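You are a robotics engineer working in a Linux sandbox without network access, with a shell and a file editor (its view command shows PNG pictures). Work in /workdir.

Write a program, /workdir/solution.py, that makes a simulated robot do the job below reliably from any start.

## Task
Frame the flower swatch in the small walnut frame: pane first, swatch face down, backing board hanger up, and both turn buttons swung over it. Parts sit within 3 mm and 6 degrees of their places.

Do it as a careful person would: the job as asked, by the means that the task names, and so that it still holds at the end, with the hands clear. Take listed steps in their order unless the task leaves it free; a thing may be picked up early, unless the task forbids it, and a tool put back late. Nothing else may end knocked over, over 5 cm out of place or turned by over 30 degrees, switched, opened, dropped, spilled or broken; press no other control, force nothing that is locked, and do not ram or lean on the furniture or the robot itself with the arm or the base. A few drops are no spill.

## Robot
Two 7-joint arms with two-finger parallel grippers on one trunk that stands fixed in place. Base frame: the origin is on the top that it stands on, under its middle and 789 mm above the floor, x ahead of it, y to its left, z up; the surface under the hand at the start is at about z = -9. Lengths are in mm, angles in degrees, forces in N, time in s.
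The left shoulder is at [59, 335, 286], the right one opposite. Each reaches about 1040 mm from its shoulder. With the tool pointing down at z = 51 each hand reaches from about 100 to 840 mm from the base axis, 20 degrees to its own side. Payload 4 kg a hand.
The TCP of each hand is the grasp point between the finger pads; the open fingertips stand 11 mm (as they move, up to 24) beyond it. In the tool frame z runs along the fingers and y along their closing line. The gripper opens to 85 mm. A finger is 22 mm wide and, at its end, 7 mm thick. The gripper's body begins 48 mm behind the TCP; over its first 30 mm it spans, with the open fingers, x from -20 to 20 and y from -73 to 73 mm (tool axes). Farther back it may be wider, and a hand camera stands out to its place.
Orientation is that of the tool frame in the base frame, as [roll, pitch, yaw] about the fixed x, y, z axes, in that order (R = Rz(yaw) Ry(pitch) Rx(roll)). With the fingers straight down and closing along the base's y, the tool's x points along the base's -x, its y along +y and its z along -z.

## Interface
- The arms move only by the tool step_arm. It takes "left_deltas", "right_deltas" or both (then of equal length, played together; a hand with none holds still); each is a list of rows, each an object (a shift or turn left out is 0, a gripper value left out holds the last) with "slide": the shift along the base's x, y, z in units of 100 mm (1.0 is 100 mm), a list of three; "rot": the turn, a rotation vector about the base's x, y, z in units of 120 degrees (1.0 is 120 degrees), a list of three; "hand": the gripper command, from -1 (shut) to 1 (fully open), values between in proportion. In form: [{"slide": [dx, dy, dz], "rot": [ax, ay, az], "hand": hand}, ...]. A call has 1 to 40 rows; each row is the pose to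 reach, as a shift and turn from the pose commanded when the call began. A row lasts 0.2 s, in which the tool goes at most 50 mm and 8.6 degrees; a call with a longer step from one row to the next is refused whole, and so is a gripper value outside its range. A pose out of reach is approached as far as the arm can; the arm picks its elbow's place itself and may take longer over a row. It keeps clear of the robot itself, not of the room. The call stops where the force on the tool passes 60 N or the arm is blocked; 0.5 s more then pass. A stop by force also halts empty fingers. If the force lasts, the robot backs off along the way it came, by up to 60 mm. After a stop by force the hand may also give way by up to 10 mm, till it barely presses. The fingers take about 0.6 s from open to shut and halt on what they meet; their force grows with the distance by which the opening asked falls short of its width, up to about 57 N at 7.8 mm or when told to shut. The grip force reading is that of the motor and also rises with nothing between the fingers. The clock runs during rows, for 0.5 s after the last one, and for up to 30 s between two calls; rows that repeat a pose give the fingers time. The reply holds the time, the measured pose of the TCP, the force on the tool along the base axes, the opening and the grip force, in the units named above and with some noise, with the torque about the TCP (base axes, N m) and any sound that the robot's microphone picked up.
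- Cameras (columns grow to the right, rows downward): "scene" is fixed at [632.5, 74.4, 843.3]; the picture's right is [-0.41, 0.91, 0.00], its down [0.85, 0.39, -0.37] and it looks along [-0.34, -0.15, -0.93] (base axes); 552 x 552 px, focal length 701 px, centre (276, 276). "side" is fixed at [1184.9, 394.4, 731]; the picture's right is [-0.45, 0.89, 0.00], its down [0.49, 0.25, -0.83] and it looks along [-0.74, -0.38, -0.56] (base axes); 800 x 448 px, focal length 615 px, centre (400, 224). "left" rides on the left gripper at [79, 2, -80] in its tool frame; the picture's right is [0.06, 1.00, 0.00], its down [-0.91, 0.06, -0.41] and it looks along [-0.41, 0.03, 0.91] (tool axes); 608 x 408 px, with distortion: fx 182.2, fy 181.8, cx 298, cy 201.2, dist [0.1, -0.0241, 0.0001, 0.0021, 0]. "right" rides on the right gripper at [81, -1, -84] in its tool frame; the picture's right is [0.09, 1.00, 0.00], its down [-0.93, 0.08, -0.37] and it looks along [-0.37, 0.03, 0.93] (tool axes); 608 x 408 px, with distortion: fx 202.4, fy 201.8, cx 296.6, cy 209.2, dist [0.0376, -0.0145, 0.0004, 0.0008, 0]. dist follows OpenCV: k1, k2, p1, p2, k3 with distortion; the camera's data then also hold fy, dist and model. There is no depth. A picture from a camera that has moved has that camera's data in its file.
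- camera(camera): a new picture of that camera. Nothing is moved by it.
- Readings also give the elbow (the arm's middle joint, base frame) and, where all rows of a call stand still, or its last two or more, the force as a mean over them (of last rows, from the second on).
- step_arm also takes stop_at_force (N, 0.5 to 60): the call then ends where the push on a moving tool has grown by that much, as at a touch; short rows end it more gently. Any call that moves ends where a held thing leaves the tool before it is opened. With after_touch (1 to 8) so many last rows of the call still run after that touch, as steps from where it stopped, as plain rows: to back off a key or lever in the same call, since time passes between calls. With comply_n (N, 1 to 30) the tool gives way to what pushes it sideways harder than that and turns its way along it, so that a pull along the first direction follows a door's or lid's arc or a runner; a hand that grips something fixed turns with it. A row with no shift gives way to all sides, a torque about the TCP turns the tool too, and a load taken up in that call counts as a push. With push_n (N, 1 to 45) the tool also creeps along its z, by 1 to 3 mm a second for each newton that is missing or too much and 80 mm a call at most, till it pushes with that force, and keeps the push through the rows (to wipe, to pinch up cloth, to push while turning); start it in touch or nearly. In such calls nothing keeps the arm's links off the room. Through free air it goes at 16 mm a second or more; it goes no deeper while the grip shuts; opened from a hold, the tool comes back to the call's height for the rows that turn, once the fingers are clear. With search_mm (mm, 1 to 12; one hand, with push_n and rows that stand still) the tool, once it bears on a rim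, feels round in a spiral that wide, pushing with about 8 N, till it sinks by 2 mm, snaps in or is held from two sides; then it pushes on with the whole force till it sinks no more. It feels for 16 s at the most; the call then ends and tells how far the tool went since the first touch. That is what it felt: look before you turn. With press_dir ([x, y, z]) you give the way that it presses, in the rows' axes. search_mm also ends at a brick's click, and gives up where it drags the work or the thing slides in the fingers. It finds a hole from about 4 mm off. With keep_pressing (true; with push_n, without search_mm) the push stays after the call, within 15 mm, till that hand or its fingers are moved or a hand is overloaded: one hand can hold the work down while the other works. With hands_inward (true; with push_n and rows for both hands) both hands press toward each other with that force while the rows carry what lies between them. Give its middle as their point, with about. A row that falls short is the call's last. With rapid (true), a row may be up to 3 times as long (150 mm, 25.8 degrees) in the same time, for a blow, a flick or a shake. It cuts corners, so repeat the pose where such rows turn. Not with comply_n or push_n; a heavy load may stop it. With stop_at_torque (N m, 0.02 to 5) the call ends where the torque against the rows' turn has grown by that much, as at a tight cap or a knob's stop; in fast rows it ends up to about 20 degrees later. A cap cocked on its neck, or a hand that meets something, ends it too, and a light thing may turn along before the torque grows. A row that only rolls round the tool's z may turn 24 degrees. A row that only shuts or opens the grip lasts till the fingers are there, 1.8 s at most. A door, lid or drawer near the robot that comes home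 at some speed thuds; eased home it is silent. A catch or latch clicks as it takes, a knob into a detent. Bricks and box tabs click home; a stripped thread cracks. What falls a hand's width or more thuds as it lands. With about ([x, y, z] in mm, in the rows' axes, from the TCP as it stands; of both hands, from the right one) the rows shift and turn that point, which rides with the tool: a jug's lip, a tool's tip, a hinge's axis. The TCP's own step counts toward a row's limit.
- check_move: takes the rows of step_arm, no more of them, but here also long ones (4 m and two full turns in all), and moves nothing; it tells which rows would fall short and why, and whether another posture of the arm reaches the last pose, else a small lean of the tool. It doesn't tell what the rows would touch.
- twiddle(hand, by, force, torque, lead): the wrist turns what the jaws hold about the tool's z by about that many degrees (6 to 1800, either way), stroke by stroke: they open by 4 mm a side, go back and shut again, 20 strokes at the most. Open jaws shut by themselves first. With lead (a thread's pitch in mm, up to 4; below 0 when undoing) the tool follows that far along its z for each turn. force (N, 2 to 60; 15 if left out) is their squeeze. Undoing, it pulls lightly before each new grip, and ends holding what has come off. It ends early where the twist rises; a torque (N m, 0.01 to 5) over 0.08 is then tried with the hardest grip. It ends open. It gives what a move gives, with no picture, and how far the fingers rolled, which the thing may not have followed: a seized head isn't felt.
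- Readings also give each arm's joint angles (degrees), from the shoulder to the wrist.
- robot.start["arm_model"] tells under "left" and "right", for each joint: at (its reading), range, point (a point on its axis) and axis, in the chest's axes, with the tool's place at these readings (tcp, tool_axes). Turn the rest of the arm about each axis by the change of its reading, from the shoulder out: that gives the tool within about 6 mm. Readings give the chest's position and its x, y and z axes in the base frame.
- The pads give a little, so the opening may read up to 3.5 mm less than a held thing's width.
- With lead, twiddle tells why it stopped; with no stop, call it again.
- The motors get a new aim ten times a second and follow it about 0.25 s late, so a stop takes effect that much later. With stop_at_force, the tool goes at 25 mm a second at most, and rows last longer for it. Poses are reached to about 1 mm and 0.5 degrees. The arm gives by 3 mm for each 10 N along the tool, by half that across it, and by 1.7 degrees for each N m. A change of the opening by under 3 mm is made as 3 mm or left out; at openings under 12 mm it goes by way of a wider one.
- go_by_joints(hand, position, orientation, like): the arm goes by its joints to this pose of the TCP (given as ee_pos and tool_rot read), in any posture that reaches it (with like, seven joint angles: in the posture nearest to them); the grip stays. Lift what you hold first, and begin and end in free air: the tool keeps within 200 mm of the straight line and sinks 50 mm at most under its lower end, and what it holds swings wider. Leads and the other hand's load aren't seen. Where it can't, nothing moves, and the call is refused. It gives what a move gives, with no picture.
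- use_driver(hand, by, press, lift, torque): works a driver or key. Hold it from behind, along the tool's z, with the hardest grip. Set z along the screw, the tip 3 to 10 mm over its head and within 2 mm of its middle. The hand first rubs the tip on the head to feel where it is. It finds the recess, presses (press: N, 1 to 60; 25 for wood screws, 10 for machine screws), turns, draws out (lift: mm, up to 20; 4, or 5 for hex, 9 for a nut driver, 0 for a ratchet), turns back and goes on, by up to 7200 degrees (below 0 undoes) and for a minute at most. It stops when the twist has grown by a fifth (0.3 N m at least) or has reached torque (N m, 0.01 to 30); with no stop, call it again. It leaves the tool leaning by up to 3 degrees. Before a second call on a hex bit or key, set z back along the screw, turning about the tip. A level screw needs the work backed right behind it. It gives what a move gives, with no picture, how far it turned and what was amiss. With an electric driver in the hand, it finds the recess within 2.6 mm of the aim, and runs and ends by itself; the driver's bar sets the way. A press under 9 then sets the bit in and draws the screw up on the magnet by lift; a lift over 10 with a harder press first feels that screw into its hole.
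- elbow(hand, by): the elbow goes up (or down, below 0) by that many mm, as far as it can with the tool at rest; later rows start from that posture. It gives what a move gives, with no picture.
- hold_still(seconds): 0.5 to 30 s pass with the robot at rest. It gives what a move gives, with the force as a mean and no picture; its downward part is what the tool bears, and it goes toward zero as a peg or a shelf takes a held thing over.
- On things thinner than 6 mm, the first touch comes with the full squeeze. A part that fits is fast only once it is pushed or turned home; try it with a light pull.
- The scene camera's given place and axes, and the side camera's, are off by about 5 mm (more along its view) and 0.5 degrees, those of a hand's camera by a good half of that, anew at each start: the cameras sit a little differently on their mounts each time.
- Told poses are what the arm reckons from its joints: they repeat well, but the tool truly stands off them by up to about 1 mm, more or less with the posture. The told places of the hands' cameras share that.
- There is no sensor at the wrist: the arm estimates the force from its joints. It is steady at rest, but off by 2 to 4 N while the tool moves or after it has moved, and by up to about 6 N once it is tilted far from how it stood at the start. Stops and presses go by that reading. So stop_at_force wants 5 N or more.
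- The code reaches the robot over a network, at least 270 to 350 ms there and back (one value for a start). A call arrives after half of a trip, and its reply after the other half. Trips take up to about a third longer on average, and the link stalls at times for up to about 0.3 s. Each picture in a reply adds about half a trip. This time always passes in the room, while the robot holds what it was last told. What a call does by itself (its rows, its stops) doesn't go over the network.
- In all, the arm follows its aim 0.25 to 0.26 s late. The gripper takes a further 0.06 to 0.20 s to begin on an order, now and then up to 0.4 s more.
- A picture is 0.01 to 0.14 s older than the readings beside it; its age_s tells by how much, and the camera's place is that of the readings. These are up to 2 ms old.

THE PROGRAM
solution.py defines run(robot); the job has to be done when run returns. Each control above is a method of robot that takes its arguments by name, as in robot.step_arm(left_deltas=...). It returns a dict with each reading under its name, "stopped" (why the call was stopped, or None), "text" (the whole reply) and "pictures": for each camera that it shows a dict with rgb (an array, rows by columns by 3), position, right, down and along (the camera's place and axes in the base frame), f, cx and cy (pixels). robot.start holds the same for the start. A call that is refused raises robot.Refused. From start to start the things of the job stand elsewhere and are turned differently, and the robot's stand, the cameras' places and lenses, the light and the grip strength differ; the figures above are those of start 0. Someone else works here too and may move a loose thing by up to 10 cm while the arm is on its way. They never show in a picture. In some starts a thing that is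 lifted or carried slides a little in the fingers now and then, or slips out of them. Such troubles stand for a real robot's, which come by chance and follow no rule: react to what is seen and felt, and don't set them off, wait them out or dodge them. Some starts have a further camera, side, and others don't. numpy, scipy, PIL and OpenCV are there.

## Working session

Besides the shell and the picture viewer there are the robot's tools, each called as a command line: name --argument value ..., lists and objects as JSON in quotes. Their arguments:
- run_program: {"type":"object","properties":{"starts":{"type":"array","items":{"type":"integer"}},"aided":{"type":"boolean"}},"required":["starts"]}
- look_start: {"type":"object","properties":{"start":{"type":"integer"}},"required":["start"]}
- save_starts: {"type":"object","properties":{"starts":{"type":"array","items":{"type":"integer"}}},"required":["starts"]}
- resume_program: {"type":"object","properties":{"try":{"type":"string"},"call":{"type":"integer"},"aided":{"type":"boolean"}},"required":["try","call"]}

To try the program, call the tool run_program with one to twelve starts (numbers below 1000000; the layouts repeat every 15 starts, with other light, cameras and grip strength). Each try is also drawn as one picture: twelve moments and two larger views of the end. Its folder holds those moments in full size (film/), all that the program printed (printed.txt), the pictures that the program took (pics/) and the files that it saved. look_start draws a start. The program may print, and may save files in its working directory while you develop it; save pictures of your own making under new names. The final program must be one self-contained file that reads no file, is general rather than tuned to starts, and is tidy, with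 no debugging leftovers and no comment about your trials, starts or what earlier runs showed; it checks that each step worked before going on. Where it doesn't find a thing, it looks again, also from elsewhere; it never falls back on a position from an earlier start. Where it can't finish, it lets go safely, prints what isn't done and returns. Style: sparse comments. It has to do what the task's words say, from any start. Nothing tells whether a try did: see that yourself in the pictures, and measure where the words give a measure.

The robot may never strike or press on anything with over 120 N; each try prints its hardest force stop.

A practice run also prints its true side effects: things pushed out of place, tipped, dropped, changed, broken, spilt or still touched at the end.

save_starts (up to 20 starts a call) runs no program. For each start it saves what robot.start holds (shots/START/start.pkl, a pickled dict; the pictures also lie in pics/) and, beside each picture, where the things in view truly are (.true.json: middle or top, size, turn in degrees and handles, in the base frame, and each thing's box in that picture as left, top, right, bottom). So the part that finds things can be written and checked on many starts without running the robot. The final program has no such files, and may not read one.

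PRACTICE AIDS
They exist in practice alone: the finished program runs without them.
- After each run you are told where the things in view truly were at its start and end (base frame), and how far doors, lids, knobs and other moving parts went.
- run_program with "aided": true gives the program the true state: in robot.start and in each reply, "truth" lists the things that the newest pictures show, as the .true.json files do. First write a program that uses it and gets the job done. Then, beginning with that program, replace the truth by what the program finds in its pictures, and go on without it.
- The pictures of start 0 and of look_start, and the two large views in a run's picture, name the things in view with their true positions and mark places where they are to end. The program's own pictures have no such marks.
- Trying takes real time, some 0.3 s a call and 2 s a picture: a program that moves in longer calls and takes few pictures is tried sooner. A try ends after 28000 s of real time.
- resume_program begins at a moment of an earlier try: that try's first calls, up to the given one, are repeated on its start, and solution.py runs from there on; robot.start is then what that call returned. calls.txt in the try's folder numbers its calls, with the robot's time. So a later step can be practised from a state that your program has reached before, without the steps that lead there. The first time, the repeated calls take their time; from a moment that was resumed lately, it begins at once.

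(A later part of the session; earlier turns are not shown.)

View /tmp/m.png

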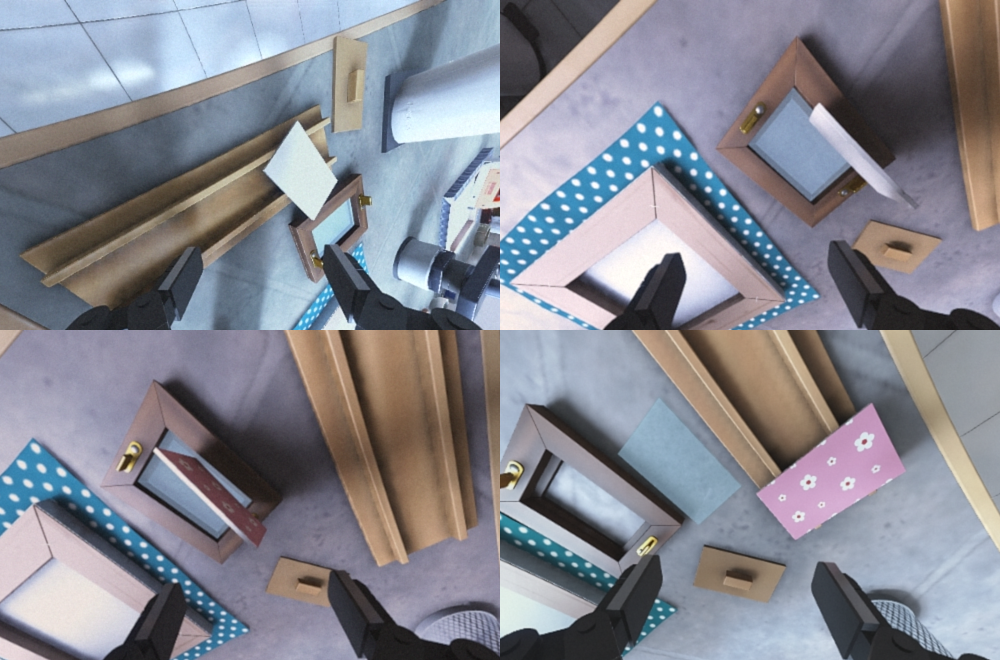

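```bash
cd /workdir/dev && ls -la && wc -l *.py && cat mk.sh && cat e_job.py
```

```text
total 264
drwxr-xr-x 2 agent agent  4096 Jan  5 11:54 .
drwxr-xr-x 7 agent agent  4096 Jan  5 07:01 ..
-rw-r--r-- 1 agent agent  2089 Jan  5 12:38 a_geom.py
-rw-r--r-- 1 agent agent  6808 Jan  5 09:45 b_arm.py
-rw-r--r-- 1 agent agent  2430 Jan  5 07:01 base0.py
-rw-r--r-- 1 agent agent 20056 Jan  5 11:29 c_vision.py
-rw-r--r-- 1 agent agent   533 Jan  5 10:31 cm.py
-rw-r--r-- 1 agent agent 13437 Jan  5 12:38 d_bench.py
-rw-r--r-- 1 agent agent   916 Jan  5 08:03 data.py
-rw-r--r-- 1 agent agent 29211 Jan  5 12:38 e_job.py
-rw-r--r-- 1 agent agent   322 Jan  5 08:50 ed.py
-rw-r--r-- 1 agent agent 66923 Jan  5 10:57 final_v1.py
-rw-r--r-- 1 agent agent  2752 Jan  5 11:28 lib.py
-rw-r--r-- 1 agent agent   201 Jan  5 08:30 mk.sh
-rw-r--r-- 1 agent agent   640 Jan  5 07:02 mont.py
-rw-r--r-- 1 agent agent   642 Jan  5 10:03 q.py
-rw-r--r-- 1 agent agent   148 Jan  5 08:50 sm.sh
-rw-r--r-- 1 agent agent  1884 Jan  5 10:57 strip.py
-rw-r--r-- 1 agent agent  1787 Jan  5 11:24 t30.py
-rw-r--r-- 1 agent agent  1040 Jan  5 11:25 t31.py
-rw-r--r-- 1 agent agent  1723 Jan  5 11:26 t32.py
-rw-r--r-- 1 agent agent  1341 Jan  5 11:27 t33.py
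-rw-r--r-- 1 agent agent   721 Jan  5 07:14 util.py
-rw-r--r-- 1 agent agent  2979 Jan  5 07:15 x_bot.py
-rw-r--r-- 1 agent agent  2763 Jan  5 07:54 x_e1.py
-rw-r--r-- 1 agent agent 14439 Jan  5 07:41 x_job.py
-rw-r--r-- 1 agent agent  3338 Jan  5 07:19 x_mech.py
-rw-r--r-- 1 agent agent  4805 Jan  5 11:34 y_spy.py
-rw-r--r-- 1 agent agent   162 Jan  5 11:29 z_board.py
-rw-r--r-- 1 agent agent   814 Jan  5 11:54 z_drop.py
-rw-r--r-- 1 agent agent   606 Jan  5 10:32 z_probe.py
   103 a_geom.py
   152 b_arm.py
    41 base0.py
   390 c_vision.py
     7 cm.py
   261 d_bench.py
    12 data.py
   584 e_job.py
     8 ed.py
  1402 final_v1.py
    38 lib.py
    11 mont.py
    11 q.py
    33 strip.py
    30 t30.py
    22 t31.py
    31 t32.py
    22 t33.py
    11 util.py
    48 x_bot.py
    37 x_e1.py
   201 x_job.py
    49 x_mech.py
    69 y_spy.py
     7 z_board.py
    13 z_drop.py
    11 z_probe.py
  3604 total
cd /workdir/dev; cat [a-h]_*.py "$@" > ../solution.py; python -m pyflakes ../solution.py 2>/dev/null | head; python -c "import ast;ast.parse(open('/workdir/solution.py').read())"; wc -l ../solution.py


# ---------------------------------------------------------------- the job

# pose is the tool's in the part's frame; a grip on_floor is found by touching what the part lies on.
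Grip = collections.namedtuple("Grip", "cost pose width play squeeze on_floor")
Scoop = collections.namedtuple("Scoop", "edge ahead slope depth side offset stand lean way")
TRIES = 16
PINCH_DEPTH = 20
SLOPES = (35, 44, 53)
LEANS = (0, -15, 15, -28, 28)
# The outside of a finger's linkage, seen from the fingertip: x along the finger, z toward the other one.
KNUCKLE = np.vstack([np.linspace([-42, y, -32], [-92, y, -58], 9) for y in (-12, -4, 4, 12)])


def sine(angle):
    return np.sin(np.radians(angle))


def cosine(angle):
    return np.cos(np.radians(angle))


def tips_at(point, heading, lean, opening):
    """The tool leaning about its closing line, its tips over point and their lowest corner level with it."""
    return (flat_pose(point + Z * 11 * abs(sine(lean)), heading) @ DOWN @ turn(Y * lean)
            @ shift(-Z * tip_reach(opening)))


def pusher(point, heading, swing):
    """Shut fingers for a push toward -x, with their lowest leading corner at point."""
    T = tool_pose(np.zeros(3), heading, swing)
    x, y, z = apply(T, patch((22, 14), tip_reach(0), (2, 2))).T
    return shift(np.subtract(point, [x.min(), y.mean(), z.min()])) @ T


def face_grip(free_length, lean=0, offset=0):
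    """The tool holding an upright sheet by its faces, seen from the middle of the sheet's lower edge."""
    return tips_at([-offset, 0, free_length], 0, lean, 3)


def scoop_pose(scoop, tip, opening):
    """The tool sloping down toward a sheet, with the end of its lower pad at tip."""
    along = scoop.ahead * cosine(scoop.slope) - Z * sine(scoop.slope)
    up = scoop.ahead * sine(scoop.slope) + Z * cosine(scoop.slope)
    T = shift(tip + up * opening / 2 - along * tip_reach(opening))
    T[:3, :3] = np.column_stack([np.cross(up * scoop.side, along), up * scoop.side, along])
    return T


class Job(Bench):
    def __init__(self, robot):
        super().__init__(robot)
        self.working = self.hold = None
        self.board_moved = self.flowers = False
        self.sheet_squeeze = 0.3

    @property
    def width(self):
        return SHEET[1] * self.scale

    # Taking and setting down

    def approach(self, arm, name, T, opening):
        """Hovers at T and makes sure that the thing is still where it was measured."""
        self.working, self.pair, before = arm, None, self.known[name]
        arm.grip(opening)
        self.go(arm, T)
        views = [self.cameras[arm].view()]
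        found = fit(SHAPES[name], before.pose, self.scale, views, [2, 2, 0.6, 0.3, 0.3, 1.5, 0])
        if (found.support < 0.6 * before.support or gap(found.pose, before.pose)[0] > 7
                or resemblance(name, found, views) < 0.15):
            raise Trouble(f"the {name} is no longer where it was")

    def lower(self, arm, T):
        if arm.touch(T, force=12):
            raise Trouble("the fingers were stopped on the way down")

    def hanger_grips(self):
        grips = []
        for k, lean in itertools.product(range(4), LEANS):
            width = HANGER[1 - k % 2] * self.scale
            grips.append(Grip(abs(lean) / 8 + k % 2 * 2, tips_at(Z * 5.5, 90 * k, lean, width), width, 18, 8, False))
        return grips

    def edge_grips(self, name):
        """Grips across a flat part's width, as deep as the things under and beside it allow."""
        part, width, grips = self.known[name].pose, self.width, []
        squeeze = self.sheet_squeeze if name == "swatch" else 6
        tips = np.vstack([patch((22, 11), tip_reach(width), (7, 3), (0, side * (width / 2 + 7.2))) for side in (-1, 1)])
        for lean in (0, -12, 12, -25, 25):
            choices = []
            for offset in range(-20, 21, 2):
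                pose = tips_at(X * offset, 0, lean, width)
                room = self.headroom(apply(part @ pose, tips), name)
                depth = min(room - 1.5, 6.5)
                if depth > 1:
                    cost = abs(lean) / 10 + abs(offset) / 6 + (6.5 - depth) * 0.8
                    choices.append(Grip(cost, shift(-Z * depth) @ pose, width, 9, squeeze, False))
                elif room > -2.5 and abs(lean) > 20:
                    cost = 9 + abs(offset - 10 * np.sign(lean)) / 4
                    choices.append(Grip(cost, pose, width, 7, min(squeeze, 4), True))
            for grip in sorted(choices, key=lambda choice: choice.cost)[:1]:
                grips += [grip, grip._replace(pose=grip.pose @ HALF_TURN)]
        return grips

    def take(self, name, grips, places):
        """Lifts a part so that it can go to one of the (cost, pose) places; gives the arm, grip and place."""
        part = self.known[name].pose
        arm, (grip, place) = self.choose(
            [(grip.cost + cost, [part @ grip.pose, place @ way @ grip.pose], (grip, place @ way))
             for grip in grips for cost, place in places for way in (np.eye(4), HALF_TURN)], f"take the {name}")
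        T, up = part @ grip.pose, part[:3, 2]
        self.approach(arm, name, shift(up * 25) @ T, grip.width + grip.play)
        arm.move(shift(up * (6 if grip.on_floor else 12)) @ T, 10)
        if grip.on_floor:
            arm.touch(shift(-up * 7) @ T)
            T = shift(up * (0.3 + (tip_reach(grip.width) - tip_reach(arm.opening)) * -grip.pose[2, 2])) @ arm.aim
            arm.settle(T, 0.25)
        else:
            self.lower(arm, T)
        shut = grip.width - grip.squeeze
        arm.grip(max(grip.width + 2, shut + 3.2))
        arm.grip(shut, shut)
        if not grip.width - 2.5 < arm.opening < grip.width + 1.8:
            raise Trouble(f"the fingers did not close on the {name}")
        self.hold = T, arm.opening
        self.load = apply(inv(grip.pose), patch(SHEET * self.scale, 0, (2, 2)))
        arm.move(shift(Z * 12) @ T, 6)
        return arm, grip, place

    def release(self, arm, opening):
        arm.grip(opening)
        self.hold, self.load = None, self.load[:0]
        arm.move(shift(Z * 30) @ arm.aim, 15)
        self.working = None

    def set_down(self, name, grips, places):
        arm, grip, place = self.take(name, grips, places)
        self.go(arm, shift(Z * 22) @ place @ grip.pose, step=25)
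        held = inv(self.in_hand(arm, name, grip.pose, self.cameras[arm].view())) @ arm.pose
        arm.touch(shift(Z * (1 if name == "swatch" else -3)) @ place @ held)
        self.release(arm, grip.width + grip.play)
        self.known[name] = self.known[name]._replace(pose=place)

    def in_hand(self, arm, name, held, view):
        found = fit(SHAPES[name], arm.pose @ inv(held), self.scale, [view], [2.5, 2.5, 2.5, 3, 3, 2, 0])
        if found.support < 0.65:
            raise Trouble(f"the {name} does not sit in the hand as it was taken")
        return found.pose

    def frame_in(self, view, blockers):
        """Measures the frame past the thing in the hand, wherever it has got to."""
        before = self.known["frame"].pose
        found = fit(SHAPES["frame"], before, self.scale, [view], [2, 2, 0.6, 0, 0, 1.5, 0], blockers)
        ranked = [(2 * rating("frame", found, [view], blockers), found)]
        ranked += [pair for pair in self.candidates("frame", [view], pos(before), 140, blockers=blockers)
                   if gap(pair[1].pose, before)[0] > 4]
        score, found = max(ranked, key=lambda pair: pair[0])
        if score < 0.25:
            raise Trouble("the frame is no longer in sight")
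        return turned_like(found, before)

    def drop_in(self, name, grips):
        """Brings a part level over the pocket, lines it up by sight, and lets it in."""
        arm, grip, place = self.take(name, grips, [(0, self.seat(name))])
        way, held = inv(self.seat(name)) @ place, grip.pose

        def glance():
            view = self.cameras[arm].view()
            part = self.in_hand(arm, name, held, view)
            return inv(part) @ arm.pose, self.frame_in(view, [box(part, *block(SHEET * self.scale + 3, 0, 3))])

        for _ in range(5):
            # From over the rim, the camera sees none of the frame's outer walls.
            frame, eye = self.known["frame"].pose, apply(way @ held, EYE) * [1, 1, 0]
            inside = np.append(FRAME - RIM, 0) * self.scale / 2
            hover = frame @ shift(eye.clip(-inside, inside) - eye + Z * 30) @ way @ held
            self.go(arm, hover if self.reach(arm, [hover]) else frame @ shift(Z * 30) @ way @ held, step=25)
            held, self.known["frame"] = glance()
            if gap(frame, self.known["frame"].pose)[0] > 4:
                continue
            frame = self.known["frame"].pose
            arm.move(shift(Z * 24) @ frame @ way @ held, 15)
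            for _ in range(3):
                fingers = apply(held, patch((22, grip.width), tip_reach(grip.width), (2, 2)))[:, 2].min()
                arm.settle(shift(Z * max(2, 1.3 - fingers)) @ frame @ way @ held)
                before, (held, found) = held, glance()
                if gap(held, before)[0] < 0.8 and gap(held, before)[1] < 2:
                    break
            if gap(frame, found.pose)[0] < 4:
                break
        else:
            raise Trouble(f"the {name} could not be lined up with the pocket")
        if name == "board":
            arm.touch(shift(-Z * 12) @ arm.aim)
        self.release(arm, grip.width + grip.play)
        self.known[name] = self.known[name]._replace(pose=self.seat(name))

    def nudge(self, name):
        """Pushes the side of a part that lies on the rim toward the pocket."""
        frame = self.known["frame"].pose
        part = inv(frame) @ self.known[name].pose
        part = part @ HALF_TURN if part[0, 0] < 0 else part
        pushes = []
        for k, out in enumerate(SIDES):
            half = SHEET[k % 2] * self.scale / 2
            # A button takes up one half of each short side.
            for offset in (-28, 0, 28) if k % 2 else (-15,):
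                edge = apply(part, out * half + np.cross(Z, out) * offset)
                pushes.append((edge @ out - half + min(edge[2], 0) / 2 - abs(offset) / 30, k, offset, edge @ out, half))
        _, k, offset, start, end = max(pushes)
        out = apply(turn(Z * 90 * k), X) @ frame[:3, :3].T
        start = max(start, end + 1.5) + 3
        swings = [np.zeros(3)] + [axis * lean for axis in (X, -X, -Y) for lean in (15, 28)]
        poses = [frame @ turn(Z * 90 * k) @ pusher([start, offset, 0], heading, swing)
                 for heading in (0, 180) for swing in swings]
        arm, T = self.choose([((180 - tilt_of(T)) / 8, [T], T) for T in poses], f"nudge the {name}")
        self.working, self.pair = arm, None
        arm.grip(0)
        self.go(arm, shift(Z * 15) @ T)
        if not arm.touch(shift(-Z * 5) @ T) or gap(arm.aim, T)[0] > 4:
            raise Trouble("the frame's rim was not where it was seen")
        T = shift(Z * 0.6) @ arm.aim
        arm.settle(T)
        arm.move(shift(out * (end + 0.2 - start)) @ arm.aim, 2, free=False)
        arm.move(shift(out * 4) @ arm.aim)
        self.release(arm, 0)

    # The buttons

    def fin_pose(self, end, angle, heading, lean):
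        return (button_pose(self.known["frame"].pose, self.scale, end, angle)
                @ tips_at([14 * self.scale, 0, 4.5], heading, lean, 3))

    def lead_fin(self, options, purpose, bear_down):
        """Pinches a button's fin and leads it through the poses of one of the (cost, poses) options."""
        arm, poses = self.choose([(cost, poses[::len(poses) // 2], poses) for cost, poses in options], purpose)
        self.approach(arm, "frame", shift(Z * 22) @ poses[0], 14)
        arm.move(shift(Z * 12) @ poses[0], 8)
        self.lower(arm, poses[0])
        arm.grip(0, 0)
        if not 1.2 < arm.opening < 5.5:
            raise Trouble("the fingers did not close on the button")
        poses = [shift(-Z * bear_down) @ T for T in poses]
        arm.move(poses[0], free=False)
        arm.follow(poses, free=False)
        self.release(arm, 14)

    def swing_button(self, end, goal):
        """Bearing down keeps the frame from turning along; in a tight spot the swing takes two strokes."""
        start = self.buttons[end]
        count = 2 * int(abs(goal - start) / 12) + 3
        self.lead_fin([(abs(lean) / 5 + 12 * (1 - share),
                        [self.fin_pose(end, start + (goal - start) * t, heading, lean) for t in np.linspace(0, share, count)])
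                       for share in (1, 0.5) for heading in (0, 180) for lean in LEANS], "swing a button", 1.5)

    def shut_button(self, end):
        """The fin ends where the fingers led it, so it falls short by as much as the frame has turned along."""
< truncated lines 322-351 >
...part, with room for its tip and its knuckle."""
        sheet = self.known[name].pose
        for sign, slope in itertools.product((-1, 1), SLOPES):
            ahead = unit(sheet[:3, 1] * [sign, sign, 0])
            edges = [apply(sheet, [x, -sign * self.width / 2, 0]) for x in np.arange(-21, 22, 1.5)]
            knuckle = apply(turn(Y * slope), KNUCKLE) + Z
            under = np.vstack([patch((22, 26), 0.8 - 7 * cosine(slope), (3, 8)), knuckle - X * 4, knuckle + X * 13])
            under = apply(turn(Z * bearing(ahead)), under)
            depths = [min(self.headroom(edge + under, name), 7.5) for edge in edges]
            best = np.argmax(np.minimum(depths, 5.1) - np.abs(np.linspace(-1, 1, len(edges))))
            if depths[best] > 3 and abs(sheet[2, 0]) < 0.25:
                for side in (-1, 1):
                    offset = (pos(sheet) - edges[best]) @ np.cross(Z, ahead) * side
                    yield Scoop(edges[best], ahead, slope, depths[best], side, offset, None, 0, None)

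    def scoop_options(self):
        """Each scoop with each place to stand the swatch on and each way to bring it to the pocket."""
        options = []
        for scoop, stand in itertools.product(self.scoops("swatch"), self.rib_places()):
            T = scoop_pose(scoop, scoop.edge + scoop.ahead * 12, 14)
            stand = stand if stand[:3, 0] @ T[:3, 0] > 0 else stand @ HALF_TURN
            cost = ((scoop.slope - SLOPES[0]) / 3 + abs(scoop.offset) / 8 + norm(pos(stand) - scoop.edge) / 100
                    + (gap(stand, self.known["rest"].pose)[0] / 70) ** 2)
            for lean, way in itertools.product(LEANS, (np.eye(4), HALF_TURN)):
                held = face_grip(self.width - PINCH_DEPTH, lean)
                pocket = self.seat("swatch") @ way
                poses = [T, stand @ face_grip(self.width, 0, scoop.offset), stand @ held]
                poses += [pocket @ turn(X * tilt * scoop.side) @ held for tilt in (0, 14 if self.flowers else -14)]
                options.append((cost + abs(lean) / 8, poses, scoop._replace(stand=stand, lean=lean, way=way)))
        return options

    def scoop_up(self, arm, name, scoop):
        """Pinches a part by its faces, near one long edge."""
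        width, thick = self.width, THICKNESS[name]
        opening = max(14, (scoop.depth + 5.5) / cosine(scoop.slope))

        def tip(forward, up):
            return scoop.edge + scoop.ahead * forward + Z * up

        self.approach(arm, name, scoop_pose(scoop, tip(-4, 16), opening), opening)
        run = cosine(scoop.slope) / sine(scoop.slope)
        way = [scoop_pose(scoop, tip(*step), opening)
               for step in ((-3.5, -2.5), (2.5 * run + 1, -2.5), (scoop.depth * run + 2.5, -scoop.depth))]
        self.lower(arm, way[0])
        arm.follow(arm.line(way[0], way[1], 2.5) + arm.line(way[1], way[2], 2), free=False)
        # The near edge swings up about the far one while the fingers shut.
        angles, openings = [0, 4, 10, *np.arange(18, scoop.slope, 7)], [opening, opening * 0.62]
        openings += [0] * (len(angles) - 2)
        arm.follow([scoop_pose(scoop, tip(scoop.depth * run + 2.5 + width * (1 - cosine(angle)),
                                          width * sine(angle) - scoop.depth), max(jaws, thick))
                    for angle, jaws in zip(angles, openings)], openings)
        self.pinched(arm, name, face_grip(width - 7, 0, scoop.offset))
        self.hold = arm.aim, arm.opening

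    def pinched(self, arm, name, held):
        if not -1.5 < arm.opening - THICKNESS[name] < 2.3:
            raise Trouble(f"the {name} is not between the fingers")
        self.load = apply(inv(held), patch((SHEET[0], 0), 0, (2, 1)))

    def regrip(self, arm, T):
        """Lets an upright sheet stand on its edge and pinches it anew from T."""
        arm.grip(13)
        arm.move(T, 5)
        arm.grip(0, 0)

    def right_board(self):
        """Stands an overturned board leaning the other way and lets it slide off the finger."""
        scoops, places = list(self.scoops("board")), self.free_places()
        if not scoops:
            self.set_down("board", self.edge_grips("board"), [(cost, shift(Z * HANGER[2]) @ T) for cost, T in places])
            return
        options = []
        for scoop, (cost, place), way, tilt in itertools.product(scoops, places, (np.eye(4), HALF_TURN), (45, 25)):
            T = (place @ way @ shift([0, scoop.side * self.width / 2, 1]) @ turn(X * scoop.side * tilt)
                 @ face_grip(self.width - 4.5, 0, scoop.offset))
            options.append((cost - scoop.slope / 6 - tilt / 12 + abs(scoop.offset) / 8,
                            [scoop_pose(scoop, scoop.edge + scoop.ahead * 12, 14), T], (scoop, place, T)))
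        arm, (scoop, place, T) = self.choose(options, "turn the board over")
        self.scoop_up(arm, "board", scoop)
        self.go(arm, T, step=12)
        arm.grip(14)
        self.hold = None
        self.known["board"] = self.known["board"]._replace(pose=place)
        arm.move(T @ shift(-Z * 14), 4)
        self.release(arm, 14)

    def lay_in(self, arm, scoop):
        """Stands the swatch against one long wall of the pocket and lets it down on its face along a finger."""
        wall, width = POCKET[1] * self.scale / 2, self.width
        held, front = face_grip(width - PINCH_DEPTH, scoop.lean), scoop.side if self.flowers else -scoop.side

        def base(across, height, tilt=0):
            return self.known["frame"].pose @ scoop.way @ shift([0, front * across, height]) @ turn(X * front * tilt)

        def pad_at(across, height=1.1, tilt=0):
            return base(across, height, tilt) @ tips_at(Y * front * 25, 0, scoop.lean, 50)

        self.go(arm, scoop.stand @ face_grip(width - 4.5, 0, scoop.offset), step=12, heights=[20])
        self.regrip(arm, scoop.stand @ held)
        # Askew, the lower edge has room to spare on its way into the pocket.
        askew = turn(Z * 20) @ held
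        for _ in range(3):
            self.pinched(arm, "swatch", held)
            self.go(arm, base(0, 20) @ askew, step=25)
            sheet = box(arm.pose @ inv(held), [-width, -3, -3], [width, 3, width + 10])
            before, self.known["frame"] = self.known["frame"], self.frame_in(self.cameras[arm].view(), [sheet])
            if gap(before.pose, self.known["frame"].pose)[0] < 4:
                break
        arm.move(base(0, 12) @ askew, 6)
        if arm.touch(base(0, -2.5) @ askew):
            # An early touch means that the swatch has slid down in the fingers.
            self.regrip(arm, base(0, SEAT["swatch"]) @ askew)
            self.pinched(arm, "swatch", held)
            arm.move(base(0, -2.5) @ askew, 6)
        arm.move(base(wall - 2, -3, 14) @ held, 4, free=False)
        arm.grip(14)
        self.hold = None
        self.known["swatch"] = self.known["swatch"]._replace(pose=self.seat("swatch"))
        arm.move(base(wall - 2, -3, 14) @ shift(-Z * 13) @ held, 5)
        arm.grip(26, 38, 50)
        stops = [arm.aim, pad_at(-0.5 * wall, 3, 5), pad_at(-wall - 3), pad_at(1.3 - wall), pad_at(-wall - 3)]
        arm.follow([T for a, b in zip(stops, stops[1:]) for T in arm.line(a, b, 3) + [b]])
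        self.release(arm, 50)

    def fetch_swatch(self):
        self.flowers = shows_flowers(self.known["swatch"], self.pair)
        if not self.flowers:
            self.look_at(self.known["swatch"].pose, slants=[35])
            self.flowers = shows_flowers(self.known["swatch"], self.pair)
        if self.flowers and "rest" not in self.known:
            self.find("rest")
        options = self.scoop_options() if "rest" in self.known else []
        if options:
            arm, scoop = self.choose(options, "get under the swatch")
            self.scoop_up(arm, "swatch", scoop)
            self.lay_in(arm, scoop)
            return
        # With no room under it, the swatch is lifted by its edges, barely touching them.
        grips = self.edge_grips("swatch")
        self.sheet_squeeze = min(self.sheet_squeeze + 0.3, 1.2)
        if self.flowers:
            self.set_down("swatch", grips, [(0, place) for place in self.rib_places()[1:-1]])
        else:
            self.drop_in("swatch", grips)

    # The steps; each acts once, or tells that it is done

    def refresh_rest(self, sheet):
        """Measures the rest in the views of a sheet; a sheet that lies level on it tells its height."""
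        height, blockers = self.table + REST[2], self.solids(PARTS)
        if abs(pos(sheet)[2] - height) < 3.5 and tilt_of(sheet) < 3:
            height = pos(sheet)[2]

        def guesses():
            if "rest" in self.known:
                yield self.known.pop("rest")
            yield from (found for _, found in self.candidates("rest", self.pair, self.focus, 200)[:2])

        for guess in guesses():
            level = shift(Z * (height - pos(guess.pose)[2])) @ guess.pose
            fits = [fit(SHAPES["rest"], level @ shift(Y * y), 1, self.pair, [3, 3, 0, 0, 0, 3, 2.5], blockers)
                    for y in range(-18, 19, 9)]
            found = max(fits, key=lambda one: one.support * (abs(one.scale - 1) < 0.12)
                        * resemblance("rest", one, self.pair, blockers) ** 0.15)
            if rating("rest", found, self.pair, blockers) > 0.2:
                self.known["rest"] = found
                return

    def free_places(self):
        """Places for the board on the bare top, within the span of what is known to stand on it."""
        board = self.known["board"].pose
        hull = ConvexHull(self.feet + [pos(thing.pose)[:2] for thing in self.known.values()]).equations
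        grid = level_grid([*pos(self.known["frame"].pose)[:2], self.table], 400)
        free = ndimage.binary_closing(bare_table(self.scene, grid), np.ones((2, 2)))
        free &= (cKDTree(self.feet).query(grid[..., :2])[0] > 80) & (cKDTree(self.tall[:, :2]).query(grid[..., :2])[0] > 40)
        for to_box, low, high in self.solids(set(self.known) - {"board"}):
            local = apply(to_box, grid)[..., :2]
            free &= np.any((local < low[:2] - 12) | (local > high[:2] + 12), -1)
        room = ndimage.distance_transform_edt(free) * CELL
        costs = np.maximum(66 - room, 0) / 2 + norm(grid - pos(board)) / 100
        costs[(grid[..., :2] @ hull[:, :2].T + hull[:, 2]).max(-1) > -10] = np.inf
        places = []
        for _ in range(4):
            best = np.unravel_index(costs.argmin(), costs.shape)
            places += [(costs[best], flat_pose(grid[best], yaw_of(board) + yaw)) for yaw in (-45, 0, 45)]
            costs[norm(grid - grid[best]) < 50] = np.inf
        return places

    def get_bearings(self):
        self.survey(["board", "swatch", "pane", "frame", "rest"])
        self.map_tall_things()
        self.find("frame")
        return True

    def board_in_the_way(self, name):
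        if name not in self.known and not self.board_moved:
            return True
        if "board" not in self.known:
            return False
        points = np.vstack([apply(thing.pose, SHAPES[other].points * thing.scale)
                            for other, thing in self.known.items() if other in ("frame", "rest", name)])
        local = apply(inv(self.known["board"].pose), points)[:, :2]
        return np.all(np.abs(local) < SHEET * self.scale / 2 + 9, 1).any()

    def clear_board(self, name):
        self.find("board")
        if self.board_in_the_way(name):
            if shows_hanger(self.known["board"], self.pair):
                self.set_down("board", self.hanger_grips(), self.free_places())
            else:
                self.right_board()
        self.board_moved = True
        self.survey(["board", *PARTS[PARTS.index(name):2], "frame", "rest"])

    def insert(self, name):
        if name != "board" and self.board_in_the_way(name):
            self.clear_board(name)
            return False
        self.find("frame")
        part = inv(self.seat(name)) @ self.find(name)
        off, skew = norm(pos(part)[:2]), abs(wrap(yaw_of(part), 180))
        highest_edge = apply(part, SIDES * np.append(SHEET, 0) / 2)[:, 2].max()
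        face_up = name == "swatch" and shows_flowers(self.known[name], self.pair)
        if off < 3 and skew < 5 and highest_edge < min(-SEAT[name] - 0.6, 6.7):
            if face_up:
                raise Trouble("the swatch lies face up in the frame")
            return True
        if self.draw_frame_clear():
            return False
        if max(self.buttons) > 14:
            self.swing_button(int(np.argmax(self.buttons)), -4)
        elif name == "board":
            if shows_hanger(self.known[name], self.pair):
                self.drop_in(name, self.hanger_grips())
            else:
                self.right_board()
        elif off < 14 and skew < 20 and pos(part)[2] < 4 - SEAT[name] and not face_up:
            self.nudge(name)
        else:
            self.refresh_rest(self.known[name].pose)
            if name == "pane":
                self.drop_in(name, self.edge_grips(name))
            else:
                self.fetch_swatch()
        return False

    def shut_buttons(self):
        if not self.insert("board"):
            return False
        short = np.abs(np.subtract(self.buttons, 90))
        if short.max() < 12:
            return True
        if not self.draw_frame_clear():
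            self.shut_button(int(short.argmax()))
        return False

    def back_off(self):
        """Takes what is still held back to where it was lifted, lets go and rises."""
        arm, self.pair = self.working, None
        if arm is None:
            return
        with contextlib.suppress(Trouble):
            if self.hold and abs(arm.opening - self.hold[1]) < 1.2:
                self.go(arm, shift(Z * 22) @ self.hold[0], step=25)
                arm.touch(shift(Z) @ self.hold[0])
        for _ in range(2):
            with contextlib.suppress(Trouble):
                return self.release(arm, arm.opening + 12)

    def achieve(self, step, *details):
        self.setbacks = []
        for attempt in range(TRIES):
            try:
                if step(*details):
                    return True
                self.setbacks += [self.choice] * (attempt > 1)
            except Trouble as trouble:
                print(f"Trying again: {trouble}")
                self.setbacks.append(self.choice)
                self.back_off()
        return False

    def run(self):
        steps = [("finding the frame", self.get_bearings)]
        steps += [(f"seating the {name}", self.insert, name) for name in PARTS]
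        steps += [("swinging both buttons over the board", self.shut_buttons)]
        while steps and self.achieve(*steps[0][1:]):
            del steps[0]
        for arm in self.arms:
            with contextlib.suppress(Trouble):
                self.park(arm)
        print("Not done: " + ", ".join(what for what, *_ in steps) if steps else "The swatch is framed.")


def run(robot):
    Job(robot).run()
```

```bash
cd /workdir/dev && cat a_geom.py b_arm.py
```

```text
"""Frames the flower swatch: pane, swatch face down, backing board, then both turn buttons."""
import collections
import contextlib
import itertools
import re

import cv2
import numpy as np
from scipy import ndimage
from scipy.spatial import ConvexHull, cKDTree
from scipy.spatial.transform import Rotation

X, Y, Z = np.eye(3)


# ---------------------------------------------------------------- geometry

def norm(v):
    return np.linalg.norm(v, axis=-1)


def unit(v):
    return v / np.maximum(norm(v), 1e-9)[..., None]


def wrap(angle, period=360):
    return (angle + period / 2) % period - period / 2


def bearing(v):
    return np.degrees(np.arctan2(v[1], v[0]))


def angle_between(a, b):
    return np.degrees(np.arccos(np.clip(unit(a) @ unit(b), -1, 1)))


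def shift(v):
    T = np.eye(4)
    T[:3, 3] = v
    return T


def turn(v):
    T = np.eye(4)
    T[:3, :3] = cv2.Rodrigues(np.radians(np.asarray(v, float)))[0]
    return T


def turn_about(point, v):
    return shift(point) @ turn(v) @ shift(-np.asarray(point))


def rotvec(R):
    return Rotation.from_matrix(R[:3, :3]).as_rotvec(degrees=True)


def inv(T):
    return np.linalg.inv(T)


def pos(T):
    return T[:3, 3]


def apply(T, points):
    return np.asarray(points, float) @ T[:3, :3].T + T[:3, 3]


def flat_pose(centre, yaw):
    return shift(centre) @ turn(Z * yaw)


def yaw_of(T):
    return bearing(T[:3, 0])


def tilt_of(T):
    return angle_between(T[:3, 2], Z)


def gap(a, b):
    """Distance and angle between two poses."""
    return norm(pos(a) - pos(b)), norm(rotvec(a[:3, :3] @ b[:3, :3].T))


def close(a, b, distance, angle):
    return norm(pos(a) - pos(b)) < distance and gap(a, b)[1] < angle


DOWN = turn(X * 180)
HALF_TURN = turn(Z * 180)


def tool_pose(point, heading, swing=(0, 0, 0)):
    """A tool that points down with its camera toward heading, then swung aside."""
    return shift(point) @ turn(swing) @ turn(Z * heading) @ DOWN


def split_pose(T):
    swing = unit(np.cross(-Z, T[:3, 2])) * angle_between(-Z, T[:3, 2])
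    return pos(T), yaw_of(turn(-swing) @ T), swing



# ---------------------------------------------------------------- arms

FULL_OPENING = 85
EYE = np.array([80, 0, -82])
UPPER_ARM, FOREARM, WRIST = 420, 314, 309
# Balls (x, y, z, radius) in the tool frame that cover the hand, its camera and the wrist.
HAND_BALLS = np.array([
    [0, 30, -10, 26], [0, -30, -10, 26], [0, 40, -62, 36], [0, -40, -62, 36], [0, 0, -110, 48],
    [80, 0, -92, 34], [-55, 0, -118, 32], [0, 0, -170, 48], [55, 0, -170, 42], [0, 0, -240, 48],
    [0, 0, -WRIST, 58]])


class Trouble(Exception):
    """A step did not go as planned."""


def tip_reach(opening):
    """How far the fingertips stand beyond the TCP."""
    return 10.5 + (np.sqrt(57.15 ** 2 - (opening / 2 - 5) ** 2) - 43.1) * 0.942


def eased(count):
    steps = np.minimum(np.minimum(np.arange(1, count + 3), np.arange(count + 2, 0, -1)), 3)
    return np.cumsum(steps) / steps.sum()


class Arm:
    def __init__(self, robot, name):
        self.robot, self.name = robot, name
        self.outward = 1 if name == "left" else -1
        self.shoulder = np.add(robot.start["arm_model"][name]["point"][1], robot.start["chest position"])
        self.read(robot.start)
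        self.aim = self.pose

    def read(self, reply):
        def get(key):
            return reply[f"{self.name}_{key}"]

        self.pose = shift(get("ee_pos"))
        self.pose[:3, :3] = Rotation.from_euler("xyz", get("tool_rot"), degrees=True).as_matrix()
        self.opening, self.squeeze = get("opening"), get("grasp_force")
        self.force, self.joints = np.array(get("force")), get("joint angles")

    def wrist(self, T):
        return apply(T, -Z * WRIST) - self.shoulder

    def strain(self, T):
        """How awkward a tool pose is with the elbow up: 0 is easy, over 50 is hopeless."""
        wrist = self.wrist(T)
        span = norm(wrist)
        if not 246 < span < 728:
            return 100
        dip = np.arccos((FOREARM ** 2 + span ** 2 - UPPER_ARM ** 2) / (2 * FOREARM * span))
        forearm = apply(turn(unit(np.cross(Z, wrist)) * np.degrees(dip)), wrist)
        bend = angle_between(forearm, T[:3, 2])
        roll = angle_between(np.cross(T[:3, 2], forearm), T[:3, 1])
        excess = [(300 - span) / 25, (span - 670) / 25, (20 - bend) / 12, (bend - 95) / 10,
                  (roll - 115) / 25, (150 - norm(wrist[:2])) / 30, -wrist[0] / 50]
        return np.sum(np.maximum(excess, 0) ** 2)

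    def line(self, a, b, step=35, step_turn=7.5):
        """Poses from a to b. Long ways curve round the shoulder; the roll keeps the last joint off its end."""
        (p, heading, swing), (q, last_heading, last_swing) = split_pose(a), split_pose(b)
        start, end = bearing(self.wrist(a)), bearing(self.wrist(b))
        wound = -self.outward * self.joints[6] if gap(a, self.aim)[1] < 1 else 0
        roll = wrap(last_heading - end) + end - wrap(heading - start - wound) - start - wound
        if gap(a, b)[1] < 15:
            roll = wrap(roll)
        out, back = (complex(*(point - self.shoulder)[:2]) for point in (p, q))
        sweep = np.log(back / out)
        far = abs(back - out) > 80

        def point(t):
            around = out * np.exp(sweep * t) - out - (back - out) * t
            return p + (q - p) * t + far * np.array([around.real, around.imag, 0])

        length = np.hypot(abs(sweep) * max(abs(out), abs(back)), (q - p)[2]) if far else norm(q - p)
        count = max(length / step, (abs(roll) + norm(last_swing - swing)) / step_turn)
        return [tool_pose(point(t), heading + roll * t, swing + (last_swing - swing) * t)
                for t in (eased(int(np.ceil(count))) if count > 0.5 else [1])]

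    def rows(self, poses, openings=None):
        rows, before = [], np.zeros(3)
        for k, T in enumerate(poses):
            v = rotvec(T[:3, :3] @ self.aim[:3, :3].T)
            before = min(v, v - unit(v) * 360, key=lambda w: norm(w - before))
            rows.append({"slide": ((pos(T) - pos(self.aim)) / 100).tolist(), "rot": (before / 120).tolist()})
            if openings:
                rows[-1]["hand"] = float(np.clip(2 * openings[k] / FULL_OPENING - 1, -1, 1))
        return {f"{self.name}_deltas": rows}

    def reach(self, poses):
        """How many of the poses the arm can play before one falls short."""
        try:
            text = self.robot.check_move(**self.rows(poses))["text"]
        except self.robot.Refused:
            return 0
        if "every row is in reach" in text:
            return len(poses)
        first = re.search(r"row (\d+)", text)
        return int(first[1]) - 1 if first else 0

    def send(self, poses, openings=None, **options):
        try:
            reply = self.robot.step_arm(**self.rows(poses, openings), **options)
        except self.robot.Refused as refusal:
            raise Trouble(f"a move was refused: {refusal}") from None
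        self.read(reply)
        self.aim = poses[-1]
        if reply["stopped"] or "out of reach" in reply["text"]:
            self.aim = self.pose
            return reply["stopped"] or "a pose was out of reach"
        return None

    def follow(self, poses, openings=None, free=True):
        """Plays the poses. In free air the readings also correct the reckoned aim."""
        poses, openings = poses + poses[-1:], openings and openings + openings[-1:]
        for k in range(0, len(poses), 40):
            stop = self.send(poses[k:k + 40], openings and openings[k:k + 40])
            if stop:
                raise Trouble(stop)
        if free:
            off, twist = gap(self.pose, self.aim)
            share = 1 if off > 1.2 or twist > 0.7 else 0.3
            twist = rotvec(self.pose[:3, :3] @ self.aim[:3, :3].T)
            self.aim = (shift((pos(self.pose) - pos(self.aim)) * share)
                        @ turn_about(pos(self.aim), twist * share) @ self.aim)

    def move(self, T, step=35, free=True):
        self.follow(self.line(self.aim, T, step), free=free)

    def settle(self, T, within=0.35):
        """Moves till the readings agree with T."""
        for _ in range(5):
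            self.move(T @ inv(self.pose) @ self.aim, 8, free=False)
            off, twist = gap(self.pose, T)
            if off < within and twist < 0.5:
                break

    def grip(self, *openings):
        self.follow([self.aim] * len(openings), list(openings), free=False)

    def touch(self, T, force=6):
        """Creeps toward T and tells whether the tool met something on the way."""
        start, way = self.aim, pos(T) - pos(self.aim)
        count = int(np.clip(norm(way) / 1.5, 1, 40))
        stop = self.send([shift(way * (k + 1) / count) @ start for k in range(count)], stop_at_force=force)
        if stop:
            self.aim = shift(unit(way) * ((pos(self.pose) - pos(start)) @ unit(way))) @ start
        return bool(stop)
```

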